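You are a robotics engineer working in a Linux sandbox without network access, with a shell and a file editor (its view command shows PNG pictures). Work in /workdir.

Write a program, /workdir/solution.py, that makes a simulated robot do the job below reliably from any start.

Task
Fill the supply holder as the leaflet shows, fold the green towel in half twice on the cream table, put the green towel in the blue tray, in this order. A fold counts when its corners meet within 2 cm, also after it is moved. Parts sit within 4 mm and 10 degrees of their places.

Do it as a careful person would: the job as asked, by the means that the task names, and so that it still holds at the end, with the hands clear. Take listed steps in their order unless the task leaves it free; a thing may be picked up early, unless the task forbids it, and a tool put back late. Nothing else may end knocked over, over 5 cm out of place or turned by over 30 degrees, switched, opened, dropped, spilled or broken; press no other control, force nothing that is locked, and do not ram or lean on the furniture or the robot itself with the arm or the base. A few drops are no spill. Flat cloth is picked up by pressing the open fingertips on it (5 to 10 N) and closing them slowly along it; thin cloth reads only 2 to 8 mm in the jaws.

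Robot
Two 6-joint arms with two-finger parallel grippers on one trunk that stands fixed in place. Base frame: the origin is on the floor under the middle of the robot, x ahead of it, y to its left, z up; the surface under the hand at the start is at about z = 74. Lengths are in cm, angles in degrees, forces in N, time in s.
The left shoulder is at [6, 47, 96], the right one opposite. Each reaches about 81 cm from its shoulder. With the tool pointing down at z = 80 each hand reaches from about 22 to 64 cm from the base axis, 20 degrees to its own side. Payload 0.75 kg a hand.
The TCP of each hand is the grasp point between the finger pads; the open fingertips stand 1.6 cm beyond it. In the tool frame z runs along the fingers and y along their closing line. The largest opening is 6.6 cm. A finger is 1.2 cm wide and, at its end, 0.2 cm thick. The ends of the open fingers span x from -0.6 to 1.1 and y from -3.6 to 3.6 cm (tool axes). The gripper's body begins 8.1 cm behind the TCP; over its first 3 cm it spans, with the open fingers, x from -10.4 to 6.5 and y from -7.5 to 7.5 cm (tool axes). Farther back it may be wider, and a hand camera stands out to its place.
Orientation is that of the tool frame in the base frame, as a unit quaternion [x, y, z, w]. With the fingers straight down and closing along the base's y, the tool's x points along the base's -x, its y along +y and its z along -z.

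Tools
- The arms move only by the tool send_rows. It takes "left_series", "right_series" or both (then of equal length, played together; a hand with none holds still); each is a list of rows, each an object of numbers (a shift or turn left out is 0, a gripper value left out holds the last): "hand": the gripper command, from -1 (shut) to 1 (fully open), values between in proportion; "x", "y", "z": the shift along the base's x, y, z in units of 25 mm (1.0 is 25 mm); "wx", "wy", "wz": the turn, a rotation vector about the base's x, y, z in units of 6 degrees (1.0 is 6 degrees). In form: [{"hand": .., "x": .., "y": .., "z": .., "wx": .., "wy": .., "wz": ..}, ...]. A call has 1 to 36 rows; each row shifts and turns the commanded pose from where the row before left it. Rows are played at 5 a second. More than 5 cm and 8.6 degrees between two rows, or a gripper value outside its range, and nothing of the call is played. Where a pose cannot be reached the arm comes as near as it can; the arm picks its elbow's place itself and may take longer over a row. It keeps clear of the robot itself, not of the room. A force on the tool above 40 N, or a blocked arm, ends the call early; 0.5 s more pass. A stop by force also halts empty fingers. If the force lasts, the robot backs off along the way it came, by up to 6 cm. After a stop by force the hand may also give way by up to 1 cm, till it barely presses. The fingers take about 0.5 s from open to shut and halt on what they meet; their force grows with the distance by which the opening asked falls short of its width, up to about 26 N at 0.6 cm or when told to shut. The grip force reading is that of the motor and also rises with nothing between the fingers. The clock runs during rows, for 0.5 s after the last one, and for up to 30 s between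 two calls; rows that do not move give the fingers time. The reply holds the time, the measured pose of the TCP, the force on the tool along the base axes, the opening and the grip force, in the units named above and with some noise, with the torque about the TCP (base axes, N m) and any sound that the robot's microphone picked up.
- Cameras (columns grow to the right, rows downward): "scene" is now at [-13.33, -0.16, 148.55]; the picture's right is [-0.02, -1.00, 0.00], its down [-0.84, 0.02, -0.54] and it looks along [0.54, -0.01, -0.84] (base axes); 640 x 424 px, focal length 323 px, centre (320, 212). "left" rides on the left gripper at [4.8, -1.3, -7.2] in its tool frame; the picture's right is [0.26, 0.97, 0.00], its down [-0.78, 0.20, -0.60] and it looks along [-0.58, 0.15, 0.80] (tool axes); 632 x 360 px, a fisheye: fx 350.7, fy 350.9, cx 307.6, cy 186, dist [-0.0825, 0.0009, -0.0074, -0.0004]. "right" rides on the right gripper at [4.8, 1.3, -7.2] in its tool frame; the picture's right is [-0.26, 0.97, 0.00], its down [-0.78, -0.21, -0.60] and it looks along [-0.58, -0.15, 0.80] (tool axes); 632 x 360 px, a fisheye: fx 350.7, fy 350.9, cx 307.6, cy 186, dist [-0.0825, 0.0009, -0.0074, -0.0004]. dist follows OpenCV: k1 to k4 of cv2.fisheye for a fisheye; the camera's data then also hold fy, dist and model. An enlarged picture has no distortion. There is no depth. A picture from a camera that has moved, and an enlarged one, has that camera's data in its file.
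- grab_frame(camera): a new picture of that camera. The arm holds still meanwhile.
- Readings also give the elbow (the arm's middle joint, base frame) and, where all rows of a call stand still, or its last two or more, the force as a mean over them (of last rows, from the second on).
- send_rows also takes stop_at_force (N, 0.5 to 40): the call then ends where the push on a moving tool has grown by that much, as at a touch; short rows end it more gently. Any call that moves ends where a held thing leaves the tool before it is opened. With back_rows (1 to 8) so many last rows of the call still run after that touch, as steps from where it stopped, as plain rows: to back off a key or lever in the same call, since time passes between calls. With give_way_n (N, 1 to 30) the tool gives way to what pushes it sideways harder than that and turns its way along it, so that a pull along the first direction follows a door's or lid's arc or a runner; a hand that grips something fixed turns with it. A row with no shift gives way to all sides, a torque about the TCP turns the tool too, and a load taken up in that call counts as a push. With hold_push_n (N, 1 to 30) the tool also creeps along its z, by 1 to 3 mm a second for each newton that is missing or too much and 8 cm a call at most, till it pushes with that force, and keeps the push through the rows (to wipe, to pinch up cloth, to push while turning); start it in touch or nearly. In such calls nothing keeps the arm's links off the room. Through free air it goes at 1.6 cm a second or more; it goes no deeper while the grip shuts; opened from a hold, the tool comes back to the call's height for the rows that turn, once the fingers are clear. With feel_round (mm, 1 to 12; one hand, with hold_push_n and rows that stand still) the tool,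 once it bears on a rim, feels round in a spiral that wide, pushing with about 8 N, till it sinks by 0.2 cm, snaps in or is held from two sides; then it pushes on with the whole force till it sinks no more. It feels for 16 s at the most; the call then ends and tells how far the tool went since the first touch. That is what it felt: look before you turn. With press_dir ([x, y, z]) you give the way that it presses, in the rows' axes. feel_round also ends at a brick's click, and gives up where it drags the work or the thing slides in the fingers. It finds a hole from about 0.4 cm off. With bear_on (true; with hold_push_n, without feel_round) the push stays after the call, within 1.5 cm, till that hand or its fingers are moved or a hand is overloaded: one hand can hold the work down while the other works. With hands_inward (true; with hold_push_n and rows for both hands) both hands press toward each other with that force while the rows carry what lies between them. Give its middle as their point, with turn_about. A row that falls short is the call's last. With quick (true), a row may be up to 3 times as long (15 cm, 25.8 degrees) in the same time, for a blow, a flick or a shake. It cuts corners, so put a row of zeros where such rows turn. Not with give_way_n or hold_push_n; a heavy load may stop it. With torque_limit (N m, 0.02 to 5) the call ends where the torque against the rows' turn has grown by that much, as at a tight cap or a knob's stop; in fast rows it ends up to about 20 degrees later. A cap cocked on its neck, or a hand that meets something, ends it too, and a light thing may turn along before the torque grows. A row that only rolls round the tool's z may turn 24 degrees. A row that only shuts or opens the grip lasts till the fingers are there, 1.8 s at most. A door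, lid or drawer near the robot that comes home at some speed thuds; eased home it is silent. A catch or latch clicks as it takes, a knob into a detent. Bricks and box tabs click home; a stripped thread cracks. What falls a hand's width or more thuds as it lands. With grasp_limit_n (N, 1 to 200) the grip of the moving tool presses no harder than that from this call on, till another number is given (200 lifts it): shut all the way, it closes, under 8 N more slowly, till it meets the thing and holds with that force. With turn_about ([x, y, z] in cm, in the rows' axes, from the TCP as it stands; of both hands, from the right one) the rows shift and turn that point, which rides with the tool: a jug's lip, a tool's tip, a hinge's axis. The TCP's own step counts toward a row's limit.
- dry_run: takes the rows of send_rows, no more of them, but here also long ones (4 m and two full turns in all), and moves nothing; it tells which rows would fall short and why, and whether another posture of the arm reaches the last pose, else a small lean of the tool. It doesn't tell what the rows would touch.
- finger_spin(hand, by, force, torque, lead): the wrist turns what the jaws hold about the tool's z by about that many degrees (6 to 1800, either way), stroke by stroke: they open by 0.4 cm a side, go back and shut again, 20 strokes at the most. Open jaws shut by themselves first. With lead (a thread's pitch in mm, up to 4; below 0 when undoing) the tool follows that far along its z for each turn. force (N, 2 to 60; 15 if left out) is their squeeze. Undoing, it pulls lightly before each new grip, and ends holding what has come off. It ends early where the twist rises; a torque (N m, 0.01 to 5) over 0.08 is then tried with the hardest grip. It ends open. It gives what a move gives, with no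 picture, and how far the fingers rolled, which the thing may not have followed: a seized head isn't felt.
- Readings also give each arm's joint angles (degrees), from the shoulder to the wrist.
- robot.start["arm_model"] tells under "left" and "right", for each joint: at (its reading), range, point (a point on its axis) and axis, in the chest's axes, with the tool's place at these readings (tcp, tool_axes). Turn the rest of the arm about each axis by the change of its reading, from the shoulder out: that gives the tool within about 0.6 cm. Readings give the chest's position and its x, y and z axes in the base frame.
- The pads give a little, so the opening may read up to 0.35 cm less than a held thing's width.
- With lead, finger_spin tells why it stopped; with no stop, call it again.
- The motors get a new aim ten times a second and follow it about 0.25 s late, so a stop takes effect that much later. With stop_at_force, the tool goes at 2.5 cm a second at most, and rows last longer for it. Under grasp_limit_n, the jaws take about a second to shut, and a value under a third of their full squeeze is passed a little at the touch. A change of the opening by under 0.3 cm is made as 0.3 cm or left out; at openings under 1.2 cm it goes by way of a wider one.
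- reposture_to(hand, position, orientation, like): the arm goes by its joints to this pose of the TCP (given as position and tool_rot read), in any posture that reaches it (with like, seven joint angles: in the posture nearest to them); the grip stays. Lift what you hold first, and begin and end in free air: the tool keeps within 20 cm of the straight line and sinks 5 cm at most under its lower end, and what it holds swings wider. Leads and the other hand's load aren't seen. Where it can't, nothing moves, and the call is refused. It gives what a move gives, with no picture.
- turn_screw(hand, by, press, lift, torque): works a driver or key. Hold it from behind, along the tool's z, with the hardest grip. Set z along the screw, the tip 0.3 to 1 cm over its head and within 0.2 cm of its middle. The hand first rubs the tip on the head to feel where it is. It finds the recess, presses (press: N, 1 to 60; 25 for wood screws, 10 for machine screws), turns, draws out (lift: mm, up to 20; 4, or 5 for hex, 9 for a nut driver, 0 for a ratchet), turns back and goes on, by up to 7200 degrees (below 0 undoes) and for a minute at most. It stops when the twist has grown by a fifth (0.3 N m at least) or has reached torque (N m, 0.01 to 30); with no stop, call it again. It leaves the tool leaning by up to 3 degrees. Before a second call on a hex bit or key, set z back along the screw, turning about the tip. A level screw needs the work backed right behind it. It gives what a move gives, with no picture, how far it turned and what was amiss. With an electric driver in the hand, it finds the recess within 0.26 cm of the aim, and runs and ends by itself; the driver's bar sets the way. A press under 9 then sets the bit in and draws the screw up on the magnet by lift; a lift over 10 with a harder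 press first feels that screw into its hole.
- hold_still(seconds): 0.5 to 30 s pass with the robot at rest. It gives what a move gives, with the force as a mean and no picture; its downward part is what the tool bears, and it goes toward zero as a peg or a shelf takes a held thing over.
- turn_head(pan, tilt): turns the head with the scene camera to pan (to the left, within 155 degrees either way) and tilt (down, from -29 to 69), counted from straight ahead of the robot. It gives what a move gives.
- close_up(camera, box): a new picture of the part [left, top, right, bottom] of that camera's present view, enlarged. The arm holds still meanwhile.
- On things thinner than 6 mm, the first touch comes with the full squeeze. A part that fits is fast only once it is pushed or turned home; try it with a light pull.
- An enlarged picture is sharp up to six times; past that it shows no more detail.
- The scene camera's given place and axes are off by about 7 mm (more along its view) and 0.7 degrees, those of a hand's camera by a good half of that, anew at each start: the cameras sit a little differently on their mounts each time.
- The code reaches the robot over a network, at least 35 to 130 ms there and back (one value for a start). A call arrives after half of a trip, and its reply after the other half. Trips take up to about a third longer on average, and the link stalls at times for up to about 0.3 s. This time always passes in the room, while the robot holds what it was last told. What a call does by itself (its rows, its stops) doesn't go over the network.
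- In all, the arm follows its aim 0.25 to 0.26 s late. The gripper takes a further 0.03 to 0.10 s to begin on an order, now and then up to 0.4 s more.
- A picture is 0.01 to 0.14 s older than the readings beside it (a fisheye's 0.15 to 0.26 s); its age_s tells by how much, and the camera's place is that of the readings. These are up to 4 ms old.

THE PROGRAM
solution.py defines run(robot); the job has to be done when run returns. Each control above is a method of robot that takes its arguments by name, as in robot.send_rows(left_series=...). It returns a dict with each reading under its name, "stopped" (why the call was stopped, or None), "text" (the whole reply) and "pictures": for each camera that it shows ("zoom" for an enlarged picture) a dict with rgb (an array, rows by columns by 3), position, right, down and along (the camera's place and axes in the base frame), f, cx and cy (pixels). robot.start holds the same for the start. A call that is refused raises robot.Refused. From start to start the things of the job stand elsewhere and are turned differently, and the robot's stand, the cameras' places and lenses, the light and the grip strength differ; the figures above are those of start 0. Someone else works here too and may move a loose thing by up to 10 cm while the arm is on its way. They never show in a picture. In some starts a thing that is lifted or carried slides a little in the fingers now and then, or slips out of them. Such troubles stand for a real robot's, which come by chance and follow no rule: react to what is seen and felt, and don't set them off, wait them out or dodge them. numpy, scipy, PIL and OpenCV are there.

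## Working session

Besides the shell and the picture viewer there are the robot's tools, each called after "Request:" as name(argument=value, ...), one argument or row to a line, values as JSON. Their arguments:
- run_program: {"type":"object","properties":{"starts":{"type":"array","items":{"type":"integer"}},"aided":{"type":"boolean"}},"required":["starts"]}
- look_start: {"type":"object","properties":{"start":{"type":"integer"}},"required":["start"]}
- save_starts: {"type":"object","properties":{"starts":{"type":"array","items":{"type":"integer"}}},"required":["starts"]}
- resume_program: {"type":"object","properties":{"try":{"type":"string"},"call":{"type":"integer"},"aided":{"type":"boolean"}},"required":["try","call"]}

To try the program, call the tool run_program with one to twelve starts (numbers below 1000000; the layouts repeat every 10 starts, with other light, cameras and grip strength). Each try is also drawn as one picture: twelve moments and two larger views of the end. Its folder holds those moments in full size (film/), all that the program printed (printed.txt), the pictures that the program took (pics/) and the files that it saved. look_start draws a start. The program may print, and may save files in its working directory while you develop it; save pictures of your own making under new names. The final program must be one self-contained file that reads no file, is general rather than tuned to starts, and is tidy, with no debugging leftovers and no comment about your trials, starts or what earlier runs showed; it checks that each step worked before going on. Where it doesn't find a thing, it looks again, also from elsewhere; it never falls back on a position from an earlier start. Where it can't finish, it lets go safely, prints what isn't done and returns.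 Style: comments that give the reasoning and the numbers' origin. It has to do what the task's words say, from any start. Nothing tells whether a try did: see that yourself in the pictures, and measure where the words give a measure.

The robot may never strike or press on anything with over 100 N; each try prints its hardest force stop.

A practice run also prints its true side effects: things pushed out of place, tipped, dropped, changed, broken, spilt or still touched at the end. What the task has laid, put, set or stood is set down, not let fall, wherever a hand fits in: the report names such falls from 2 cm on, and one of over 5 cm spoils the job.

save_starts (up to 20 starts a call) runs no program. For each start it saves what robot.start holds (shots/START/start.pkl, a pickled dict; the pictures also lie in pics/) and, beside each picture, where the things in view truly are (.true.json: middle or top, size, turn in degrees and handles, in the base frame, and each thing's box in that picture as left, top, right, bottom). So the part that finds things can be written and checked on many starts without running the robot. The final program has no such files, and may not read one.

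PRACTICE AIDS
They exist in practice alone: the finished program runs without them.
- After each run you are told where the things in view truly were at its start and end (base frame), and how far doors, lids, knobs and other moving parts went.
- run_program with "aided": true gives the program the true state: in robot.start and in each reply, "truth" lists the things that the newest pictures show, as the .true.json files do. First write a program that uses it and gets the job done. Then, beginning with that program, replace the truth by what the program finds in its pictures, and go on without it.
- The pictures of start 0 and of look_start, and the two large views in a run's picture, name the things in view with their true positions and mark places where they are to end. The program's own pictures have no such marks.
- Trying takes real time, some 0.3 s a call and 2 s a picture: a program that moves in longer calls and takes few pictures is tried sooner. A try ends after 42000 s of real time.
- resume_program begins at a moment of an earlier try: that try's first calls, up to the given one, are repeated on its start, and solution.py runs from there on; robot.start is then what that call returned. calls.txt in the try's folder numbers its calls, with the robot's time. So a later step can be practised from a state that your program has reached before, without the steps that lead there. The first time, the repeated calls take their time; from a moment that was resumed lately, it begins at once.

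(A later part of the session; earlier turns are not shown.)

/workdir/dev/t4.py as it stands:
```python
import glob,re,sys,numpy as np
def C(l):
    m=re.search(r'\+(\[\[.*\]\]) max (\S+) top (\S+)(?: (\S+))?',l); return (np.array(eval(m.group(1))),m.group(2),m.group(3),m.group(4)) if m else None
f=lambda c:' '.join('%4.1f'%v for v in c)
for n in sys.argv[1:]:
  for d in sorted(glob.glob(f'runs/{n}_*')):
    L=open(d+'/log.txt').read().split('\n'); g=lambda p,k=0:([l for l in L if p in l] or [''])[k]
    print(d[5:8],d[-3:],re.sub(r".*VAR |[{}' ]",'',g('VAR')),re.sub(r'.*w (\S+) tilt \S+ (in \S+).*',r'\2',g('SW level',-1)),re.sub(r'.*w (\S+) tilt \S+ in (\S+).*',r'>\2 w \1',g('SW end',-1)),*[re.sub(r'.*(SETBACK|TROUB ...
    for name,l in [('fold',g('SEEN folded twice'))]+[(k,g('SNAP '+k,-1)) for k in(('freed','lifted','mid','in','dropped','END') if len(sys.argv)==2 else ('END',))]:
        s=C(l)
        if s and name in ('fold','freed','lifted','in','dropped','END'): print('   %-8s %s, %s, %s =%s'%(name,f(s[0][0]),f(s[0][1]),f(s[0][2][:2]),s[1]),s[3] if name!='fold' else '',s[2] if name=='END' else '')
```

```bash
cd /workdir; python3 dev/t4.py 085 | cut -c1-160
```

```text
085 354 pin:5.4,off:-1.0,lean:48 in 5.4 >5.81 w 0.68 TROUBLE the towel does not lie within the tray
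   fold      0.4 -0.5  0.2,  0.4 -0.9  0.8,  0.4 -1.4 =1.5  
   freed     0.4 -0.6  0.2,  0.4 -1.1  1.1,  0.5 -1.4 =1.6 0.68 
   lifted    0.4 -0.6  0.2,  0.2 -1.5  1.1,  0.5 -1.3 =1.9 0.3 
   in        0.2 -0.5  0.1, -0.4 -2.1  1.0,  0.2 -0.7 =2.4 0.3 
   dropped   0.2 -0.5  0.1, -0.4 -2.1  1.0,  0.2 -0.7 =2.4 2.51 
   END       0.2 -0.5  0.1, -0.3 -2.3  0.3,  0.2 -0.7 =2.3 0.0 80.4
085 355 pin:5.4,off:-1.0,lean:48 in 5.44 >5.95 w 0.9 TROUBLE the towel does not lie within the tray
   fold      0.9  0.6  0.1,  0.6 -0.4  0.9,  0.2 -1.3 =2.0  
   freed     0.8  0.8  0.1,  0.6 -0.4  0.7,  0.4 -1.3 =2.1 0.9 
   lifted    0.7  0.5  0.2,  0.4 -1.0  0.7,  0.3 -1.2 =1.8 0.76 
   in        0.9 -0.2  0.2,  0.4 -2.0  0.7,  0.2 -1.2 =2.2 0.76 
   dropped   0.9 -0.2  0.2,  0.4 -1.9  0.6,  0.2 -1.1 =2.0 2.45 
   END       0.9 -0.2  0.2,  0.2 -1.9  0.4,  0.1 -1.1 =2.0 0.0 78.9
085 356 pin:5.4,off:0.3,lean:48 in 5.1 >5.72 w 1.04 TROUBLE the towel does not lie within the tray
   fold      0.4 -0.5  0.1,  0.2 -1.0  0.5,  0.3 -1.2 =1.3  
   freed     0.4 -0.5  0.2,  0.2 -1.3  1.5,  0.4 -1.2 =2.0 1.04 
   lifted    0.3 -0.6  0.2,  0.1 -1.4  1.4,  0.3 -1.3 =2.0 0.32 
   in        0.0 -0.4  0.3, -0.6 -1.6  1.3,  0.0 -1.5 =2.1 0.32 
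   dropped   0.0 -0.4  0.3, -0.6 -1.5  1.3, -0.1 -1.5 =2.1 2.56 
   END       0.1 -0.4  0.3, -0.5 -1.5  1.1,  0.0 -1.6 =1.9 0.0 79.7
085 357 pin:4.6,off:-1.0,lean:48 in 4.66 >5.24 w 0.33 TROUBLE the towel does not lie within the tray
   fold      0.3 -1.3  0.3,  0.4 -1.7  1.2,  0.2 -1.5 =2.1  
   freed     0.4 -1.5  0.4,  0.5 -1.8  1.7,  0.4 -1.5 =2.5 0.33 
   lifted   -0.1 -1.8  0.3,  0.1 -2.1  1.6,  0.0 -1.5 =2.6 0.31 
   in       -0.1 -2.1  0.5,  0.0 -2.2  1.6, -0.2 -1.5 =2.7 0.31 
   dropped  -0.1 -2.1  0.5,  0.0 -2.2  1.6, -0.2 -1.5 =2.7 2.51 
   END      -0.1 -2.1  0.5,  0.0 -2.0  1.2, -0.1 -1.5 =2.3 0.0 81.7
085 358 pin:4.6,off:-1.0,lean:48 in 4.65 >5.29 w 0.99
   fold      0.1 -0.8  0.3, -0.1 -1.1  0.8,  0.2 -1.3 =1.4  
   freed     0.0 -0.8  0.3,  0.0 -1.2  1.4,  0.3 -1.2 =1.8 0.99 
   lifted    0.0 -0.9  0.3, -0.2 -1.6  0.9,  0.3 -1.2 =1.8 0.33 
   in        0.2 -0.7  0.3,  0.0 -1.4  0.6,  0.3 -0.9 =1.5 0.33 
   dropped   0.2 -0.7  0.3,  0.0 -1.3  0.7,  0.3 -0.9 =1.5 2.53 
   END       0.2 -0.7  0.3, -0.1 -1.4  0.6,  0.3 -0.9 =1.5 0.0 79.0
085 359 pin:4.6,off:-1.0,lean:48 in 4.56 >5.3 w 1.08 TROUBLE the towel does not lie within the tray
   fold      0.5 -0.9  0.2,  0.0 -1.3  1.0,  0.2 -1.3 =1.6  
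   freed     0.6 -0.9  0.3,  0.2 -1.5  1.4,  0.4 -1.3 =2.1 1.08 
   lifted    0.5 -0.9  0.3,  0.1 -1.4  1.3,  0.3 -1.3 =1.9 0.88 
   in        0.5 -0.7  0.3, -0.1 -1.6  1.2,  0.0 -1.2 =2.0 0.88 
   dropped   0.5 -0.7  0.3, -0.1 -1.5  1.2,  0.0 -1.2 =1.9 2.51 
   END       0.6 -0.7  0.3,  0.0 -1.5  1.1,  0.1 -1.2 =1.9 0.0 78.9
085 360 pin:4.6,off:-1.0,lean:35 in 4.6 >5.2 w 0.77
   fold      0.2 -0.7  0.2,  0.4 -1.0  1.2,  0.3 -1.4 =1.6  
   freed     0.2 -0.7  0.2,  0.5 -0.9  1.0,  0.5 -1.4 =1.5 0.77 
   lifted    0.1 -1.0  0.2,  0.5 -1.3  1.0,  0.3 -1.5 =1.7 0.36 
   in        0.0 -1.1  0.3,  0.2 -1.2  1.1, -0.3 -1.8 =1.8 0.36 
   dropped   0.0 -1.2  0.3,  0.2 -1.3  1.0, -0.4 -1.9 =1.9 2.46 
   END       0.0 -1.1  0.4,  0.3 -1.2  1.0, -0.3 -1.8 =1.8 0.0 78.0
085 361 pin:4.6,off:0.3,lean:48 in 4.6 >5.39 w 1.22
   fold      0.6 -0.6  0.2,  0.4 -1.0  0.9,  0.2 -1.3 =1.4  
   freed     0.5 -0.6  0.2,  0.4 -1.3  1.4,  0.3 -1.3 =2.0 1.22 
   lifted    0.6 -0.7  0.2,  0.5 -1.1  1.3,  0.3 -1.3 =1.8 0.35 
   in        0.5 -0.4  0.1,  0.6 -0.4  1.2,  0.2 -0.9 =1.5 0.35 
   dropped   0.6 -0.3  0.1,  0.6 -0.3  1.2,  0.2 -0.9 =1.6 2.46 
   END       0.5 -0.3  0.2,  0.4 -0.3  1.1,  0.1 -0.9 =1.5 0.0 77.4
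085 362 pin:5.4,off:-1.0,lean:48 in 5.47 >6.07 w 1.22 TROUBLE the towel does not lie within the tray
   fold     -0.1 -0.9  0.3,  0.0 -1.3  1.0,  0.0 -1.4 =1.6  
   freed     0.0 -0.9  0.3,  0.0 -1.6  1.4,  0.2 -1.4 =2.1 1.22 
   lifted    0.0 -0.9  0.3, -0.2 -2.1  1.2,  0.2 -1.4 =2.4 0.32 
   in        0.1 -0.8  0.3, -0.1 -2.1  1.2,  0.2 -1.0 =2.4 0.32 
   dropped   0.1 -0.7  0.3, -0.1 -2.0  1.1,  0.2 -1.0 =2.3 2.53 
   END       0.1 -0.7  0.3, -0.2 -1.9  1.0,  0.1 -1.0 =2.2 0.0 79.0
085 363 pin:4.6,off:-1.0,lean:48 in 4.67 >5.41 w 1.12
   fold     -0.3 -0.3  0.2, -0.6 -0.7  0.9,  0.2 -1.3 =1.4  
   freed    -0.3 -0.4  0.2, -0.5 -0.9  1.0,  0.4 -1.4 =1.5 1.12 
   lifted   -0.4 -0.3  0.2, -0.6 -0.6  0.9,  0.2 -1.4 =1.5 0.42 
   in       -0.4 -0.4  0.2, -0.6 -0.5  0.8, -0.1 -1.5 =1.5 0.4 
   dropped  -0.4 -0.4  0.2, -0.6 -0.5  0.8, -0.1 -1.5 =1.5 2.49 
   END      -0.5 -0.3  0.2, -0.6 -0.5  0.8, -0.1 -1.4 =1.4 0.0 79.0
085 364 pin:5.4,off:-1.0,lean:35 in 5.24 >5.65 w 1.03 TROUBLE the towel does not lie within the tray
   fold     -0.2 -0.8  0.2, -0.4 -1.0  0.7,  0.2 -1.3 =1.3  
   freed    -0.2 -1.0  0.3, -0.3 -1.5  1.3,  0.4 -1.2 =2.0 0.99 
   lifted   -0.3 -1.5  0.3, -0.4 -1.9  1.2,  0.3 -1.2 =2.3 0.34 
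   in       -0.3 -2.0  0.2, -0.4 -2.0  0.9,  0.2 -0.5 =2.2 0.34 
   dropped  -0.4 -2.0  0.2, -0.5 -2.0  0.9,  0.1 -0.5 =2.2 2.55 
   END      -0.4 -2.0  0.2, -0.5 -1.9  0.9,  0.1 -0.5 =2.2 0.0 80.1
085 367 pin:4.6,off:-1.0,lean:35 in 4.5 >4.81 w 0.92
   fold      0.9  0.1  0.2,  1.3 -0.4  1.2,  0.5 -1.3 =1.8  
   freed     0.7  0.0  0.2,  1.1 -0.3  1.4,  0.7 -1.3 =1.8 0.92 
   lifted    0.7 -0.2  0.2,  0.5 -1.7  1.4,  0.4 -1.4 =2.3 0.31 
   in        0.6  0.0  0.0,  0.4 -0.3 -1.1,  0.1  0.0 =2.2 0.31 
   dropped   0.7  0.0  0.0,  0.5 -0.3 -1.1,  0.1  0.0 =2.2 2.52 
   END       0.7  0.0  0.0,  0.3 -0.3 -1.2,  0.1  0.0 =2.2 0.0 78.4
```

```bash
cd /workdir && ls && wc -l src/*.py && cat src/60_cloth.py
```

```text
build.sh
dev
mont.py
pics
runs
shots
solution.py
src
src_v1
start0
  136 src/10_geometry.py
  304 src/15_things.py
  292 src/20_robot.py
  131 src/30_calib.py
  205 src/40_survey.py
  227 src/50_fill.py
  310 src/60_cloth.py
   37 src/90_main.py
 1642 total

# ---------------------------------------------------------------- folding the towel

LAYER = 0.1   # thickness of the pressed cloth, and what each layer adds twice to the reading of the shut jaws
# Above the usual 5 to 10 N: some of the push is lost to the joints' friction, and both fingers have to bear.
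PRESS = 16
PINCH = 4.5   # opening for the first crease: wider, the fingers gather a lopsided double pleat; narrower, they slip


class Folder:
    """Folds the towel and takes it to the tray.

    The cloth is stiff and slippery: held by its corners it curls. So the first fold is made by lifting the
    towel along the crease, and the second by carrying one end of the taut strip over to the other.
    """

    def __init__(self, rig, table_edge, tray):
        self.rig, self.arms = rig, (rig.left, rig.right)
        self.near = max(table_edge + 2.0, 32.0)   # the folded towel's near side: close to the robot, for its reach
        # Its middle after the first fold, so that a finger fits between its right end and the tray.
        self.middle = np.clip(tray.pos[1] + Tray.HALF[1] + 5 + TOWEL_SIZE[1] / 2, 0, 4)

    def carry(self, paths, speed=12):
        """Move with cloth in the fingers. A move stops when the cloth settles flatter in them, so go on from there."""
        for _ in range(4):
            arm, poses = next(iter(paths.items()))
            points = [arm.pose()[0]] + [pos for pos, _ in poses]
            stopped = self.rig.move(paths, speed)
            here = arm.pose()[0]
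            log('  carried',[(a.pose()[0]-p[-1][0],a.width) for a,p in paths.items()],stopped and stopped[:50]) #DEV
            if not stopped and norm(here - points[-1]) < 2.5:
                return
            leg = np.argmin([norm(here - a) + norm(b - here) - norm(b - a) for a, b in zip(points, points[1:])])
            leg = min(leg + (not stopped), len(poses) - 1)   # no stop: that pose was out of reach
            paths = {arm: poses[leg:] for arm, poses in paths.items()}

    def press(self, arms, rows=({},) * 6, **options):
        """Play rows for one or both hands while their fingertips bear on what is under them."""
        series = {f"{arm.side}_series": list(rows) for arm in arms}
        return self.rig.call("send_rows", **series, press_dir=[0, 0, -1], **{"hold_push_n": PRESS, **options})["stopped"]

    def touch_down(self, goals, opening, **options):
        """Set the fingertips of one or both hands down at these (point, tool axes) and keep them pressed."""
        for height, speed in ((2.2, 8), (1.1, 5)):
            self.rig.move({arm: [tips(point, height, axes)] for arm, (point, axes) in goals.items()}, speed, opening)
            opening = None
        self.press(goals, bear_on=True, **options)

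    def level(self, arms):
        """Half a degree of tilt leaves one finger in the air; giving way to the torque brings both to bear."""
        self.press(arms, bear_on=True, give_way_n=3)
        log('  level',[(tipof(a),rotvec(a.pose()[1]@DOWN.T),a.reading('force'),a.reading('ft_torque')) for a in arms]) #DEV

    def close(self, arms, opening, steps=np.zeros((11, 6)), **options):
        """Shut the pressed fingers slowly, while the hand makes these steps (turn, shift)."""
        rest = list(zip(np.linspace(opening, 0, 12)[1:], steps))
        # The call ends early whenever the pleat gives, as if something had left the fingers: go on from there.
        while rest and self.press(arms, [{"hand": hand_value(w), **row(step)} for w, step in rest] + [{}],
                                  grasp_limit_n=200, **options):
            log('  closing',self.rig.state['stopped'][:60],[a.width for a in arms]) #DEV
            rest = [(w, step) for w, step in rest[1:] if w < max(arm.width for arm in arms) - 0.1]
        self.rig.call("send_rows", **{f"{arm.side}_series": [{"hand": -1}] for arm in arms})
        log('  shut',[(tipof(a),a.width,rotvec(a.pose()[1]@DOWN.T)) for a in arms]) #DEV
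        if min(arm.width for arm in arms) < 0.15:
            raise Setback("the fingers have not caught the cloth")

    def sweep(self, seen, edge, inward, axes, pin, thickness, wind):
        """Gather all layers at an edge: the outer finger slides on the bare table and pushes them against the
        inner one, which stands still on them, pin cm from the edge. Pinched from above, only the top layer would come."""
        arm, across, opening = self.rig.right, np.cross(inward, UP), min(pin + 0.7, FULL)
        tilts = np.minimum(np.degrees(np.arctan2(thickness, np.linspace(opening, 0, 12))), 8)
        def rep(name): #DEV
            t,R,w=tipof(arm),arm.pose()[1],arm.width; e=[t+sg*w/2*R[:,1]*np.sign(R[:,1]@inward) for sg in (1,-1)] #DEV
            log('  SW',name,'w',w,'tilt',round(float(rotvec(R@axes.T)@across),1),'in',round(float((e[0]-edge)@inward),2),'out',round(float((e[1]-edge)@inward),2),'F',round(-(inward@arm.reading('force')),1),arm.reading('force')[2],'T',round(-(across@arm.reading('ft_torque')),2)) #DEV
        point, tilted = edge + inward * (pin - opening / 2), rot(across * tilts[0]) @ axes
        arm.go(tips(point, 5.5, tilted), speed=17, opening=opening)
        check_unmoved(self.rig, seen.view, seen.outline, "green", "towel")
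        self.touch_down({arm: (point, tilted)}, opening)
        self.level([arm])
        rep('level'); record(arm,'level',edge=edge,inward=inward) #DEV
        # The soft arm has to be wound up against the outer finger's friction, and tilted to keep that finger down.
        early = wind * (np.arange(11) < 3) / 3
        self.close([arm], opening, [np.r_[across * tilt, inward * (shift - TIP * np.radians(tilt))]
                                    for tilt, shift in zip(np.diff(tilts) + 2 * early, opening / 22 + early)])
        rep('end'); record(arm,'shut') #DEV

    def let_out(self, way, step, rows, rise):
        """Undo a sweep: the inner finger pins the layers, so that none slips back while the hem unrolls."""
        arm = self.rig.right
        self.press([arm], [{}] * 6, hold_push_n=6, bear_on=True)
        record(arm,'pinned'); log('   tip',tipof(arm),arm.reading('force')) #DEV
        self.press([arm], [{"hand": hand_value(w), **row(np.r_[0, 0, 0, step * way])} for w in np.linspace(1.2, 6.4, rows)] + [{}] * 2,
                   hold_push_n=6, bear_on=True)
        record(arm,'opened'); log('   tip',tipof(arm),arm.reading('force'),self.rig.state['stopped']) #DEV
        tcp, axes = arm.pose()
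        arm.go((tcp + 7 * UP, axes), (tcp + rise * UP, axes), speed=15)
        return tcp + TIP * axes[:, 2] + arm.width / 2 * way

    def look(self, low, high):
        """What shows of the towel between these two corners on the table."""
        box = block(at(low, TABLE), at(high, TABLE + 3))
        return Towel(self.rig.zoom(box), box)

    def find(self, size, what):
        """The towel, which should now be about this long along x and y."""
        towel = look_for(self.rig, find_towel, "the towel")
        log('SEEN',what,towel.size,towel.corners[:,:2].ravel(),cs(self.rig)); keept(towel); scene(self.rig,what,towel.view) #DEV
        if np.abs(towel.size - size).max() > 3.5:
            raise Trouble(f"the towel does not lie {what}: it measures {towel.size[0]:.0f} by {towel.size[1]:.0f} cm")
        return towel

    def pinch(self):
        """Pinch the flat towel on its long middle line, 3 cm from each end. Returns both (point, tool axes)."""
        right, towel = self.rig.right, self.find(TOWEL_SIZE, "flat")
        first_sighting(right, towel)
        for y in (-3, -15):   # the right arm's postures in the two later grasps
            xy = (max(self.near + 6, towel.middle[0] - 8), towel.middle[1] + y)
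            right.go(right.reachable(xy, 14, DOWN), right.reachable(xy, 9, DOWN), speed=17)
            sight_towel(right, towel)
        ends = (towel.corners[0] + towel.corners[3]) / 2, (towel.corners[1] + towel.corners[2]) / 2
        along, goals = unit(ends[0] - ends[1]), {}
        ahead = np.cross(along, UP)
        for arm, end in zip(self.arms, ends):
            middle = np.mean([towel.edge(end - arm.sign * 2.7 * along, way) for way in (ahead, -ahead)], axis=0)
            # Pressed down, the soft arm creeps 0.45 cm forward; the half degree takes the excess load off the nearer finger.
            goals[arm] = middle - (0.1 + 0.1 * arm.sign) * ahead, rot(0.5 * along) @ tool(heading(along) - 90 - arm.sign * 90)
        self.rig.move({arm: [tips(point, 14, axes), tips(point, 7, axes)] for arm, (point, axes) in goals.items()}, 17, PINCH)
        for arm in self.arms:
            sight_towel(arm, towel)
        c0=corners(self.rig) #DEV
        self.rig.move({arm: [tips(point, 5, axes)] for arm, (point, axes) in goals.items()}, 17)
        self.touch_down(goals, PINCH)
        self.level(self.arms)
        self.close(self.arms, PINCH)
        scene(self.rig,'pinched',self.rig.zoom(block(towel.outline.min(0),towel.outline.max(0)+[0,0,3]))); log('PINCH',(corners(self.rig)-c0)[[0,3,1,2],0]) #DEV
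        return goals

    def first_fold(self):
        """Lift the towel by its middle line till the halves hang together, and lay them down away from the robot."""
        goals = self.pinch()
        half = norm(self.arms[0].pose()[0] - self.arms[1].pose()[0]) / 2 + 0.1

        def over(arm, x, z, lean):   # x from the crease's place
            return arm.reachable((self.near + 14 + x, self.middle + arm.sign * half), z, rot([0, lean, 0]) @ tool(-arm.sign * 90))

        lay = [(-21, 17, 0), (-21, 14.5, 0), (-12.3, 10.3, 6), (-7.3, 5, 12)]
        self.carry({arm: [tips(point, 6, axes), tips(point, 17, axes)] for arm, (point, axes) in goals.items()})
        scene(self.rig,'hanging',self.rig.zoom(np.mean([g[0] for g in goals.values()],0)+block([-6,-22,0],[6,22,19]))); c=corners(self.rig); log('HANG',c[3]-c[0],c[2]-c[1],[a.width for a in self.arms]) #DEV
        self.carry({arm: [over(arm, *p) for p in lay] for arm in self.arms})
        self.carry({arm: [over(arm, -3.3, 2.5, 14), over(arm, -1.3, 1.8, 14)] for arm in self.arms})
        self.rig.call("send_rows", **{f"{arm.side}_series": [{"hand": hand_value(2.5)}, {}] for arm in self.arms})
        self.rig.move({arm: [over(arm, 2.7, 2.5, 10), over(arm, 2.7, 10, 0)] for arm in self.arms}, 14)
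        self.retire()

    def retire(self):
        """Park both hands by way of the table's near side, well clear of the holder."""
        self.rig.move({arm: [([32, arm.sign * 38, 98], DOWN)] for arm in self.arms}, 17)
        self.rig.park()

    def smooth_crease(self):
        """The first crease stands as a stiff tube, which would buckle aside in the second fold: press it flatter."""
        strip = self.find(TOWEL_SIZE / [2, 1], "folded once")
        ahead, left = strip.axes.T[:2]
        self.rig.move({arm: [([32, arm.sign * 38, 98], DOWN)] for arm in self.arms}, 17, FULL)
        for offsets in ((14, -5), (9.5, -9.5), (5, -14)):
            spots = [strip.edge(strip.middle + y * left, -ahead, 3) + 13.2 * ahead for y in offsets]
            goals = {arm: (spot, arm.reachable(spot, 2, tool(heading(ahead)))[1]) for arm, spot in zip(self.arms, spots)}
            above = {arm: [tips(spot, 5, axes)] for arm, (spot, axes) in goals.items()}
            self.rig.move(above, 17)
            self.touch_down(goals, None, hold_push_n=12)
            self.rig.move(above, 12)
        self.retire()

    def second_fold(self):
        """Take the strip's right end, draw it up till the left end lies in the middle, and carry it over to that."""
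        arm, strip = self.rig.right, self.find(TOWEL_SIZE / [2, 1], "folded once")
        ahead, left = strip.axes.T[:2]
        # Held in its middle, the end stays flat; held off it, the longer side droops.
        end = strip.edge(strip.edge(strip.corners[1] + 5 * ahead + 4 * left, -ahead) + 6.9 * ahead, -left)
        x = end[0]
        guide, leaning = self.rig.left, rot([-20, 0, 0]) @ DOWN
        spot = strip.edge(strip.edge(strip.corners[0] + 5 * ahead - 4 * left, -ahead) + 6 * ahead, left) - 4 * left
        self.rig.move({arm: [([32, -38, 98], DOWN)], guide: [([32, 38, 98], DOWN)]}, 17)
        self.sweep(strip, end, left, tool(heading(ahead)), 5.3, 0.11, 0.3)

        def over(xy, z, lean, turn=0):   # the hand leans to the left
            return arm.reachable(xy, z, rot([0, 0, turn]) @ rot([-lean, 0, 0]) @ DOWN)

        guide.go(tips(spot, 12, leaning), tips(spot, 5, leaning), speed=17, opening=0)
        self.touch_down({guide: (spot, leaning)}, None, hold_push_n=6)
        height, x = (guide.pose()[0] + TIP * leaning[:, 2])[2] - TABLE, (spot[0] - 6 + 6.9 + x) / 2
        log('  guide',tipof(guide)-spot,guide.reading('force')) #DEV
        length = spot[1] - end[1] - 5.3
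        path = ((12.5, 7, 3.5, -10), (3.5, 13, 5.8, -20), (-4, 17, 7.6, -15))
        self.carry({arm: [over((x, y - length + less), z, lean) for y, z, less, lean in path],
                    guide: [tips((x - 6.9 + 6, y), height, leaning) for y, *_ in path]}, speed=9)
        log('  guided',tipof(guide),guide.reading('force')) #DEV
        snap(self.rig,'GUIDED',np.array([x,-15,TABLE+4]),17) #DEV
        guide.go(tips((x, -4), 5, leaning), tips((x - 3, 10), 14, leaning), ([32, 38, 98], DOWN), speed=17)
        snap(self.rig,'HUNG',np.array([x,-15,TABLE+4]),17) #DEV
        tail = self.look((x - 13, -8), (x + 12, 8))
        log('dragged',0,cs(self.rig)); log('  seen',tail.corners[:,:2].ravel()); keept(tail) #DEV
        side = [tail.edge(tail.corners[0] + 5 * AHEAD - back * LEFT, -AHEAD, 0.5) for back in (1.5, 7)]
        turn = np.clip(heading(side[0] - side[1]) - 91, -12, 12)   # the towel's own edge runs a degree askew
        ahead, left = rot([0, 0, turn]).T[:2]
        # The held end lands a little beyond the hand's line, and the more so the more the drag has turned the tail.
        end = tail.edge(side[0] + (P['lat'] - 0.03 * turn) * ahead, left)
        log('  turn',round(turn,1),'end',end) #DEV
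        self.carry({arm: [over(end - back * left, z, lean, turn) for back, z, lean in ((19.3, 17, 0), (12.3, 11, 10), (6.9, 5.5, 10))]})
        self.carry({arm: [over(end - P['short'] * left, 1.5, -2, turn)]}, speed=8)
        log('  down',tipof(arm)-end); scene(self.rig,'down',self.rig.zoom(end+block([-9,-14,0],[10,4,3]))) #DEV
        self.let_out(left, 0.5, 6, 14)
        arm.go(over(end - 22 * LEFT, 14, 0), speed=17, opening=0)
        corner = self.look((x - 13, -8), (x + 12, 8)).corners[0]
        point = at(corner + 1.3 * ahead - 1.8 * left, TABLE)
        arm.go(*(tips(point - 2 * left, z, DOWN) for z in (7, 4)), speed=17)
        self.pat(point, DOWN, 2 * left)
        arm.go(tips(point, 7, DOWN), speed=12)
        self.rig.park()

    def pat(self, point, axes, stroke=np.zeros(3)):
        """The grip leaves the layers' ends bent up: come at them with this stroke and press them flat at the point."""
        arm, floor = self.rig.right, point[2] - TABLE
        log('  before pat',point,cs(self.rig)) #DEV
        arm.go(tips(point - stroke, floor + 3.5, axes), speed=12, opening=0)
        arm.go(tips(point - stroke, floor + 2.2, axes), tips(point, floor + 1.4, axes), speed=5)
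        self.press([arm], hold_push_n=6, bear_on=True)
        log('   pat',tipof(arm)-point,arm.reading('force')); record(arm,'pat') #DEV
        arm.go(tips(point, floor + 3.5, axes), speed=12)

    def line_up(self, tray):
        """Slide the folded towel beside the tray and square to it. Pressed together, its layers move as one."""
        arm, pack = self.rig.right, self.find(TOWEL_SIZE / 2, "folded twice")
        ahead, left = pack.axes.T[:2]
        # 7 cm of bare table are left between them for the fingers, and for lifting the end over the wall.
        goal = tray.world([np.clip(tray.local(pack.middle)[0], -3, 3), Tray.HALF[1] + 6 + TOWEL_SIZE[1] / 4, 0]) + 2.5 * tray.axes[:, 1]
        spot = at(pack.middle + 2.5 * left, TABLE)   # clear of the second crease, which stands 2 cm high
        axes = arm.reachable(np.maximum(spot, goal), 0, tool(heading(ahead)))[1]
        arm.go(([32, -38, 98], DOWN), tips(spot, 7, axes), speed=17, opening=FULL)
        check_unmoved(self.rig, pack.view, pack.outline, "green", "towel")
        arm.go(tips(spot, 3.2, axes), speed=8)
        arm.go(tips(spot, 1.6, axes), speed=5)
        self.press([arm], hold_push_n=8, bear_on=True)
        self.press([arm], hold_push_n=8, bear_on=True, give_way_n=3)
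        rows = int(norm(goal - spot) / 0.6) + 3
        step = np.r_[0, 0, heading(tray.axes[:, 0]) - heading(ahead), goal - spot + 0.6 * unit(goal - spot)] / rows   # the soft arm trails by 0.6 cm
        self.press([arm], [row(step)] * rows + [{}], hold_push_n=8, bear_on=True)
        log('slid',tipof(arm)-goal,arm.reading('force'),self.rig.state['stopped']) #DEV
        tcp, axes = arm.pose()
        arm.go((tcp + 8 * UP, axes), ([32, -38, 98], DOWN), speed=17)

    def transfer(self):
        """Draw the folded towel over the tray's left wall by its closed end, so that nothing touches its corners."""
        arm, guide = self.arms[::-1]
        overview = self.rig.zoom(OVERVIEW)
        tray = look_for(self.rig, find_tray, "the tray", overview).levelled()
        rim = tray.world(block(at(-Tray.HALF, 0), at(Tray.HALF + [3, 0], 0)))   # its far wall hides 3 cm of table
        savecal(self.rig,edge=self.near-2); before(self) #DEV
        self.line_up(tray)
        square = tool(heading(tray.axes[:, 0]))
        for z in (15, 8):
            arm.go(arm.reachable(tray.world([-3, -4, 0]), z, square), speed=17)
            sight_thing(arm, arm.look(), tray, 1.2)
        arm.go(arm.reachable(tray.world([-3, -4, 0]), 15, square), ([32, -42, 98], DOWN), speed=17)
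        check_unmoved(self.rig, overview, rim, "blue", "tray")
        pack = self.find(TOWEL_SIZE / 2, "folded twice")
        ahead, left = pack.axes.T[:2]
        # Gathering the closed end would draw the top layer back, were its corner not held down meanwhile.
        spot = pack.corners[0] + 2.5 * ahead - 3.5 * left
        leaning = guide.reachable(spot, 0, rot([-20, 0, 0]) @ DOWN)[1]
        guide.go(([32, 38, 98], DOWN), tips(spot, 12, leaning), tips(spot, 5, leaning), speed=17, opening=0)
        self.touch_down({guide: (spot, leaning)}, None, hold_push_n=8)
        end = pack.edge(pack.middle + P['off'] * ahead, -left)
        self.sweep(pack, end, left, arm.reachable(end + 4 * left, 0, tool(heading(ahead)))[1], P['pin'], 0.5, P['wind'])
        guide.go(tips(spot, 5, leaning), tips(spot + 10 * LEFT, 14, leaning), ([32, 38, 98], DOWN), speed=17)
        snap(self.rig,'freed',pack.middle,15) #DEV
        along, start = tray.local(arm.fingertips())[:2]

        def over(y, z, lean):   # leaning towards the corners, the hand pays out the top layer, which the wall takes up
            return arm.reachable(tray.world([along, y, 0]), z, rot([-lean, 0, 0]) @ square)

        z, lean = P['z'], P['lean']
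        self.carry({arm: [over(start, 2.5, 12), over(start - 0.5, 4.5, 0.7 * lean), over(start - 2, z, lean), over(11, z + 0.5, lean)]}, speed=8)
        snap(self.rig,'lifted',tray.pos+20*LEFT,17) #DEV
        self.carry({arm: [over(1, z, lean)]}, speed=10)
        snap(self.rig,'mid',tray.pos+8*LEFT,17) #DEV
        self.carry({arm: [over(-8.3, z - 0.5, lean)]}, speed=10)
        snap(self.rig,'in',tray.pos,17) #DEV
        self.carry({arm: [over(-6.5, 3.5, 15)]}, speed=6)
        arm.grip(2.5)
        arm.go(over(-6.5, 13, 0), ([32, -50, 100], DOWN), speed=14)
        snap(self.rig,'dropped',tray.pos,15) #DEV
        pack = look_for(self.rig, find_towel, "the towel")
        point = at(pack.corners[0] + 1.5 * tray.axes[:, 0] - 2.3 * tray.axes[:, 1], TABLE + Tray.FLOOR)
        local = tray.local(point); log('  patpoint',local,tray.local(corners(self.rig)[2])) #DEV
        if np.all(np.abs(tray.local(point)[:2]) < Tray.HALF - 2.3):
            axes = arm.reachable(point, 1, square)[1]
            arm.go(tips(point - 1.5 * tray.axes[:, 1], 10, axes), speed=17, opening=0)
            self.pat(point, axes, 1.5 * tray.axes[:, 1])
            arm.go(tips(point, 12, axes), speed=15)
        self.rig.park()
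        scene(self.rig,'end',self.rig.zoom(tray.world(block([-14,-11,0],[14,11,4])))); snap(self.rig,'END',tray.pos,15) #DEV

    def check_stowed(self):
        tray = look_for(self.rig, find_tray, "the tray").levelled()
        towel = look_for(self.rig, find_towel, "the towel")
        inside = np.all(np.abs(tray.local(towel.outline)[:, :2]) < Tray.HALF + [2, 1], axis=1)
        log('STOWED',inside.mean(),towel.size) #DEV
        if inside.mean() < 0.95:
            raise Trouble("the towel does not lie within the tray")
```

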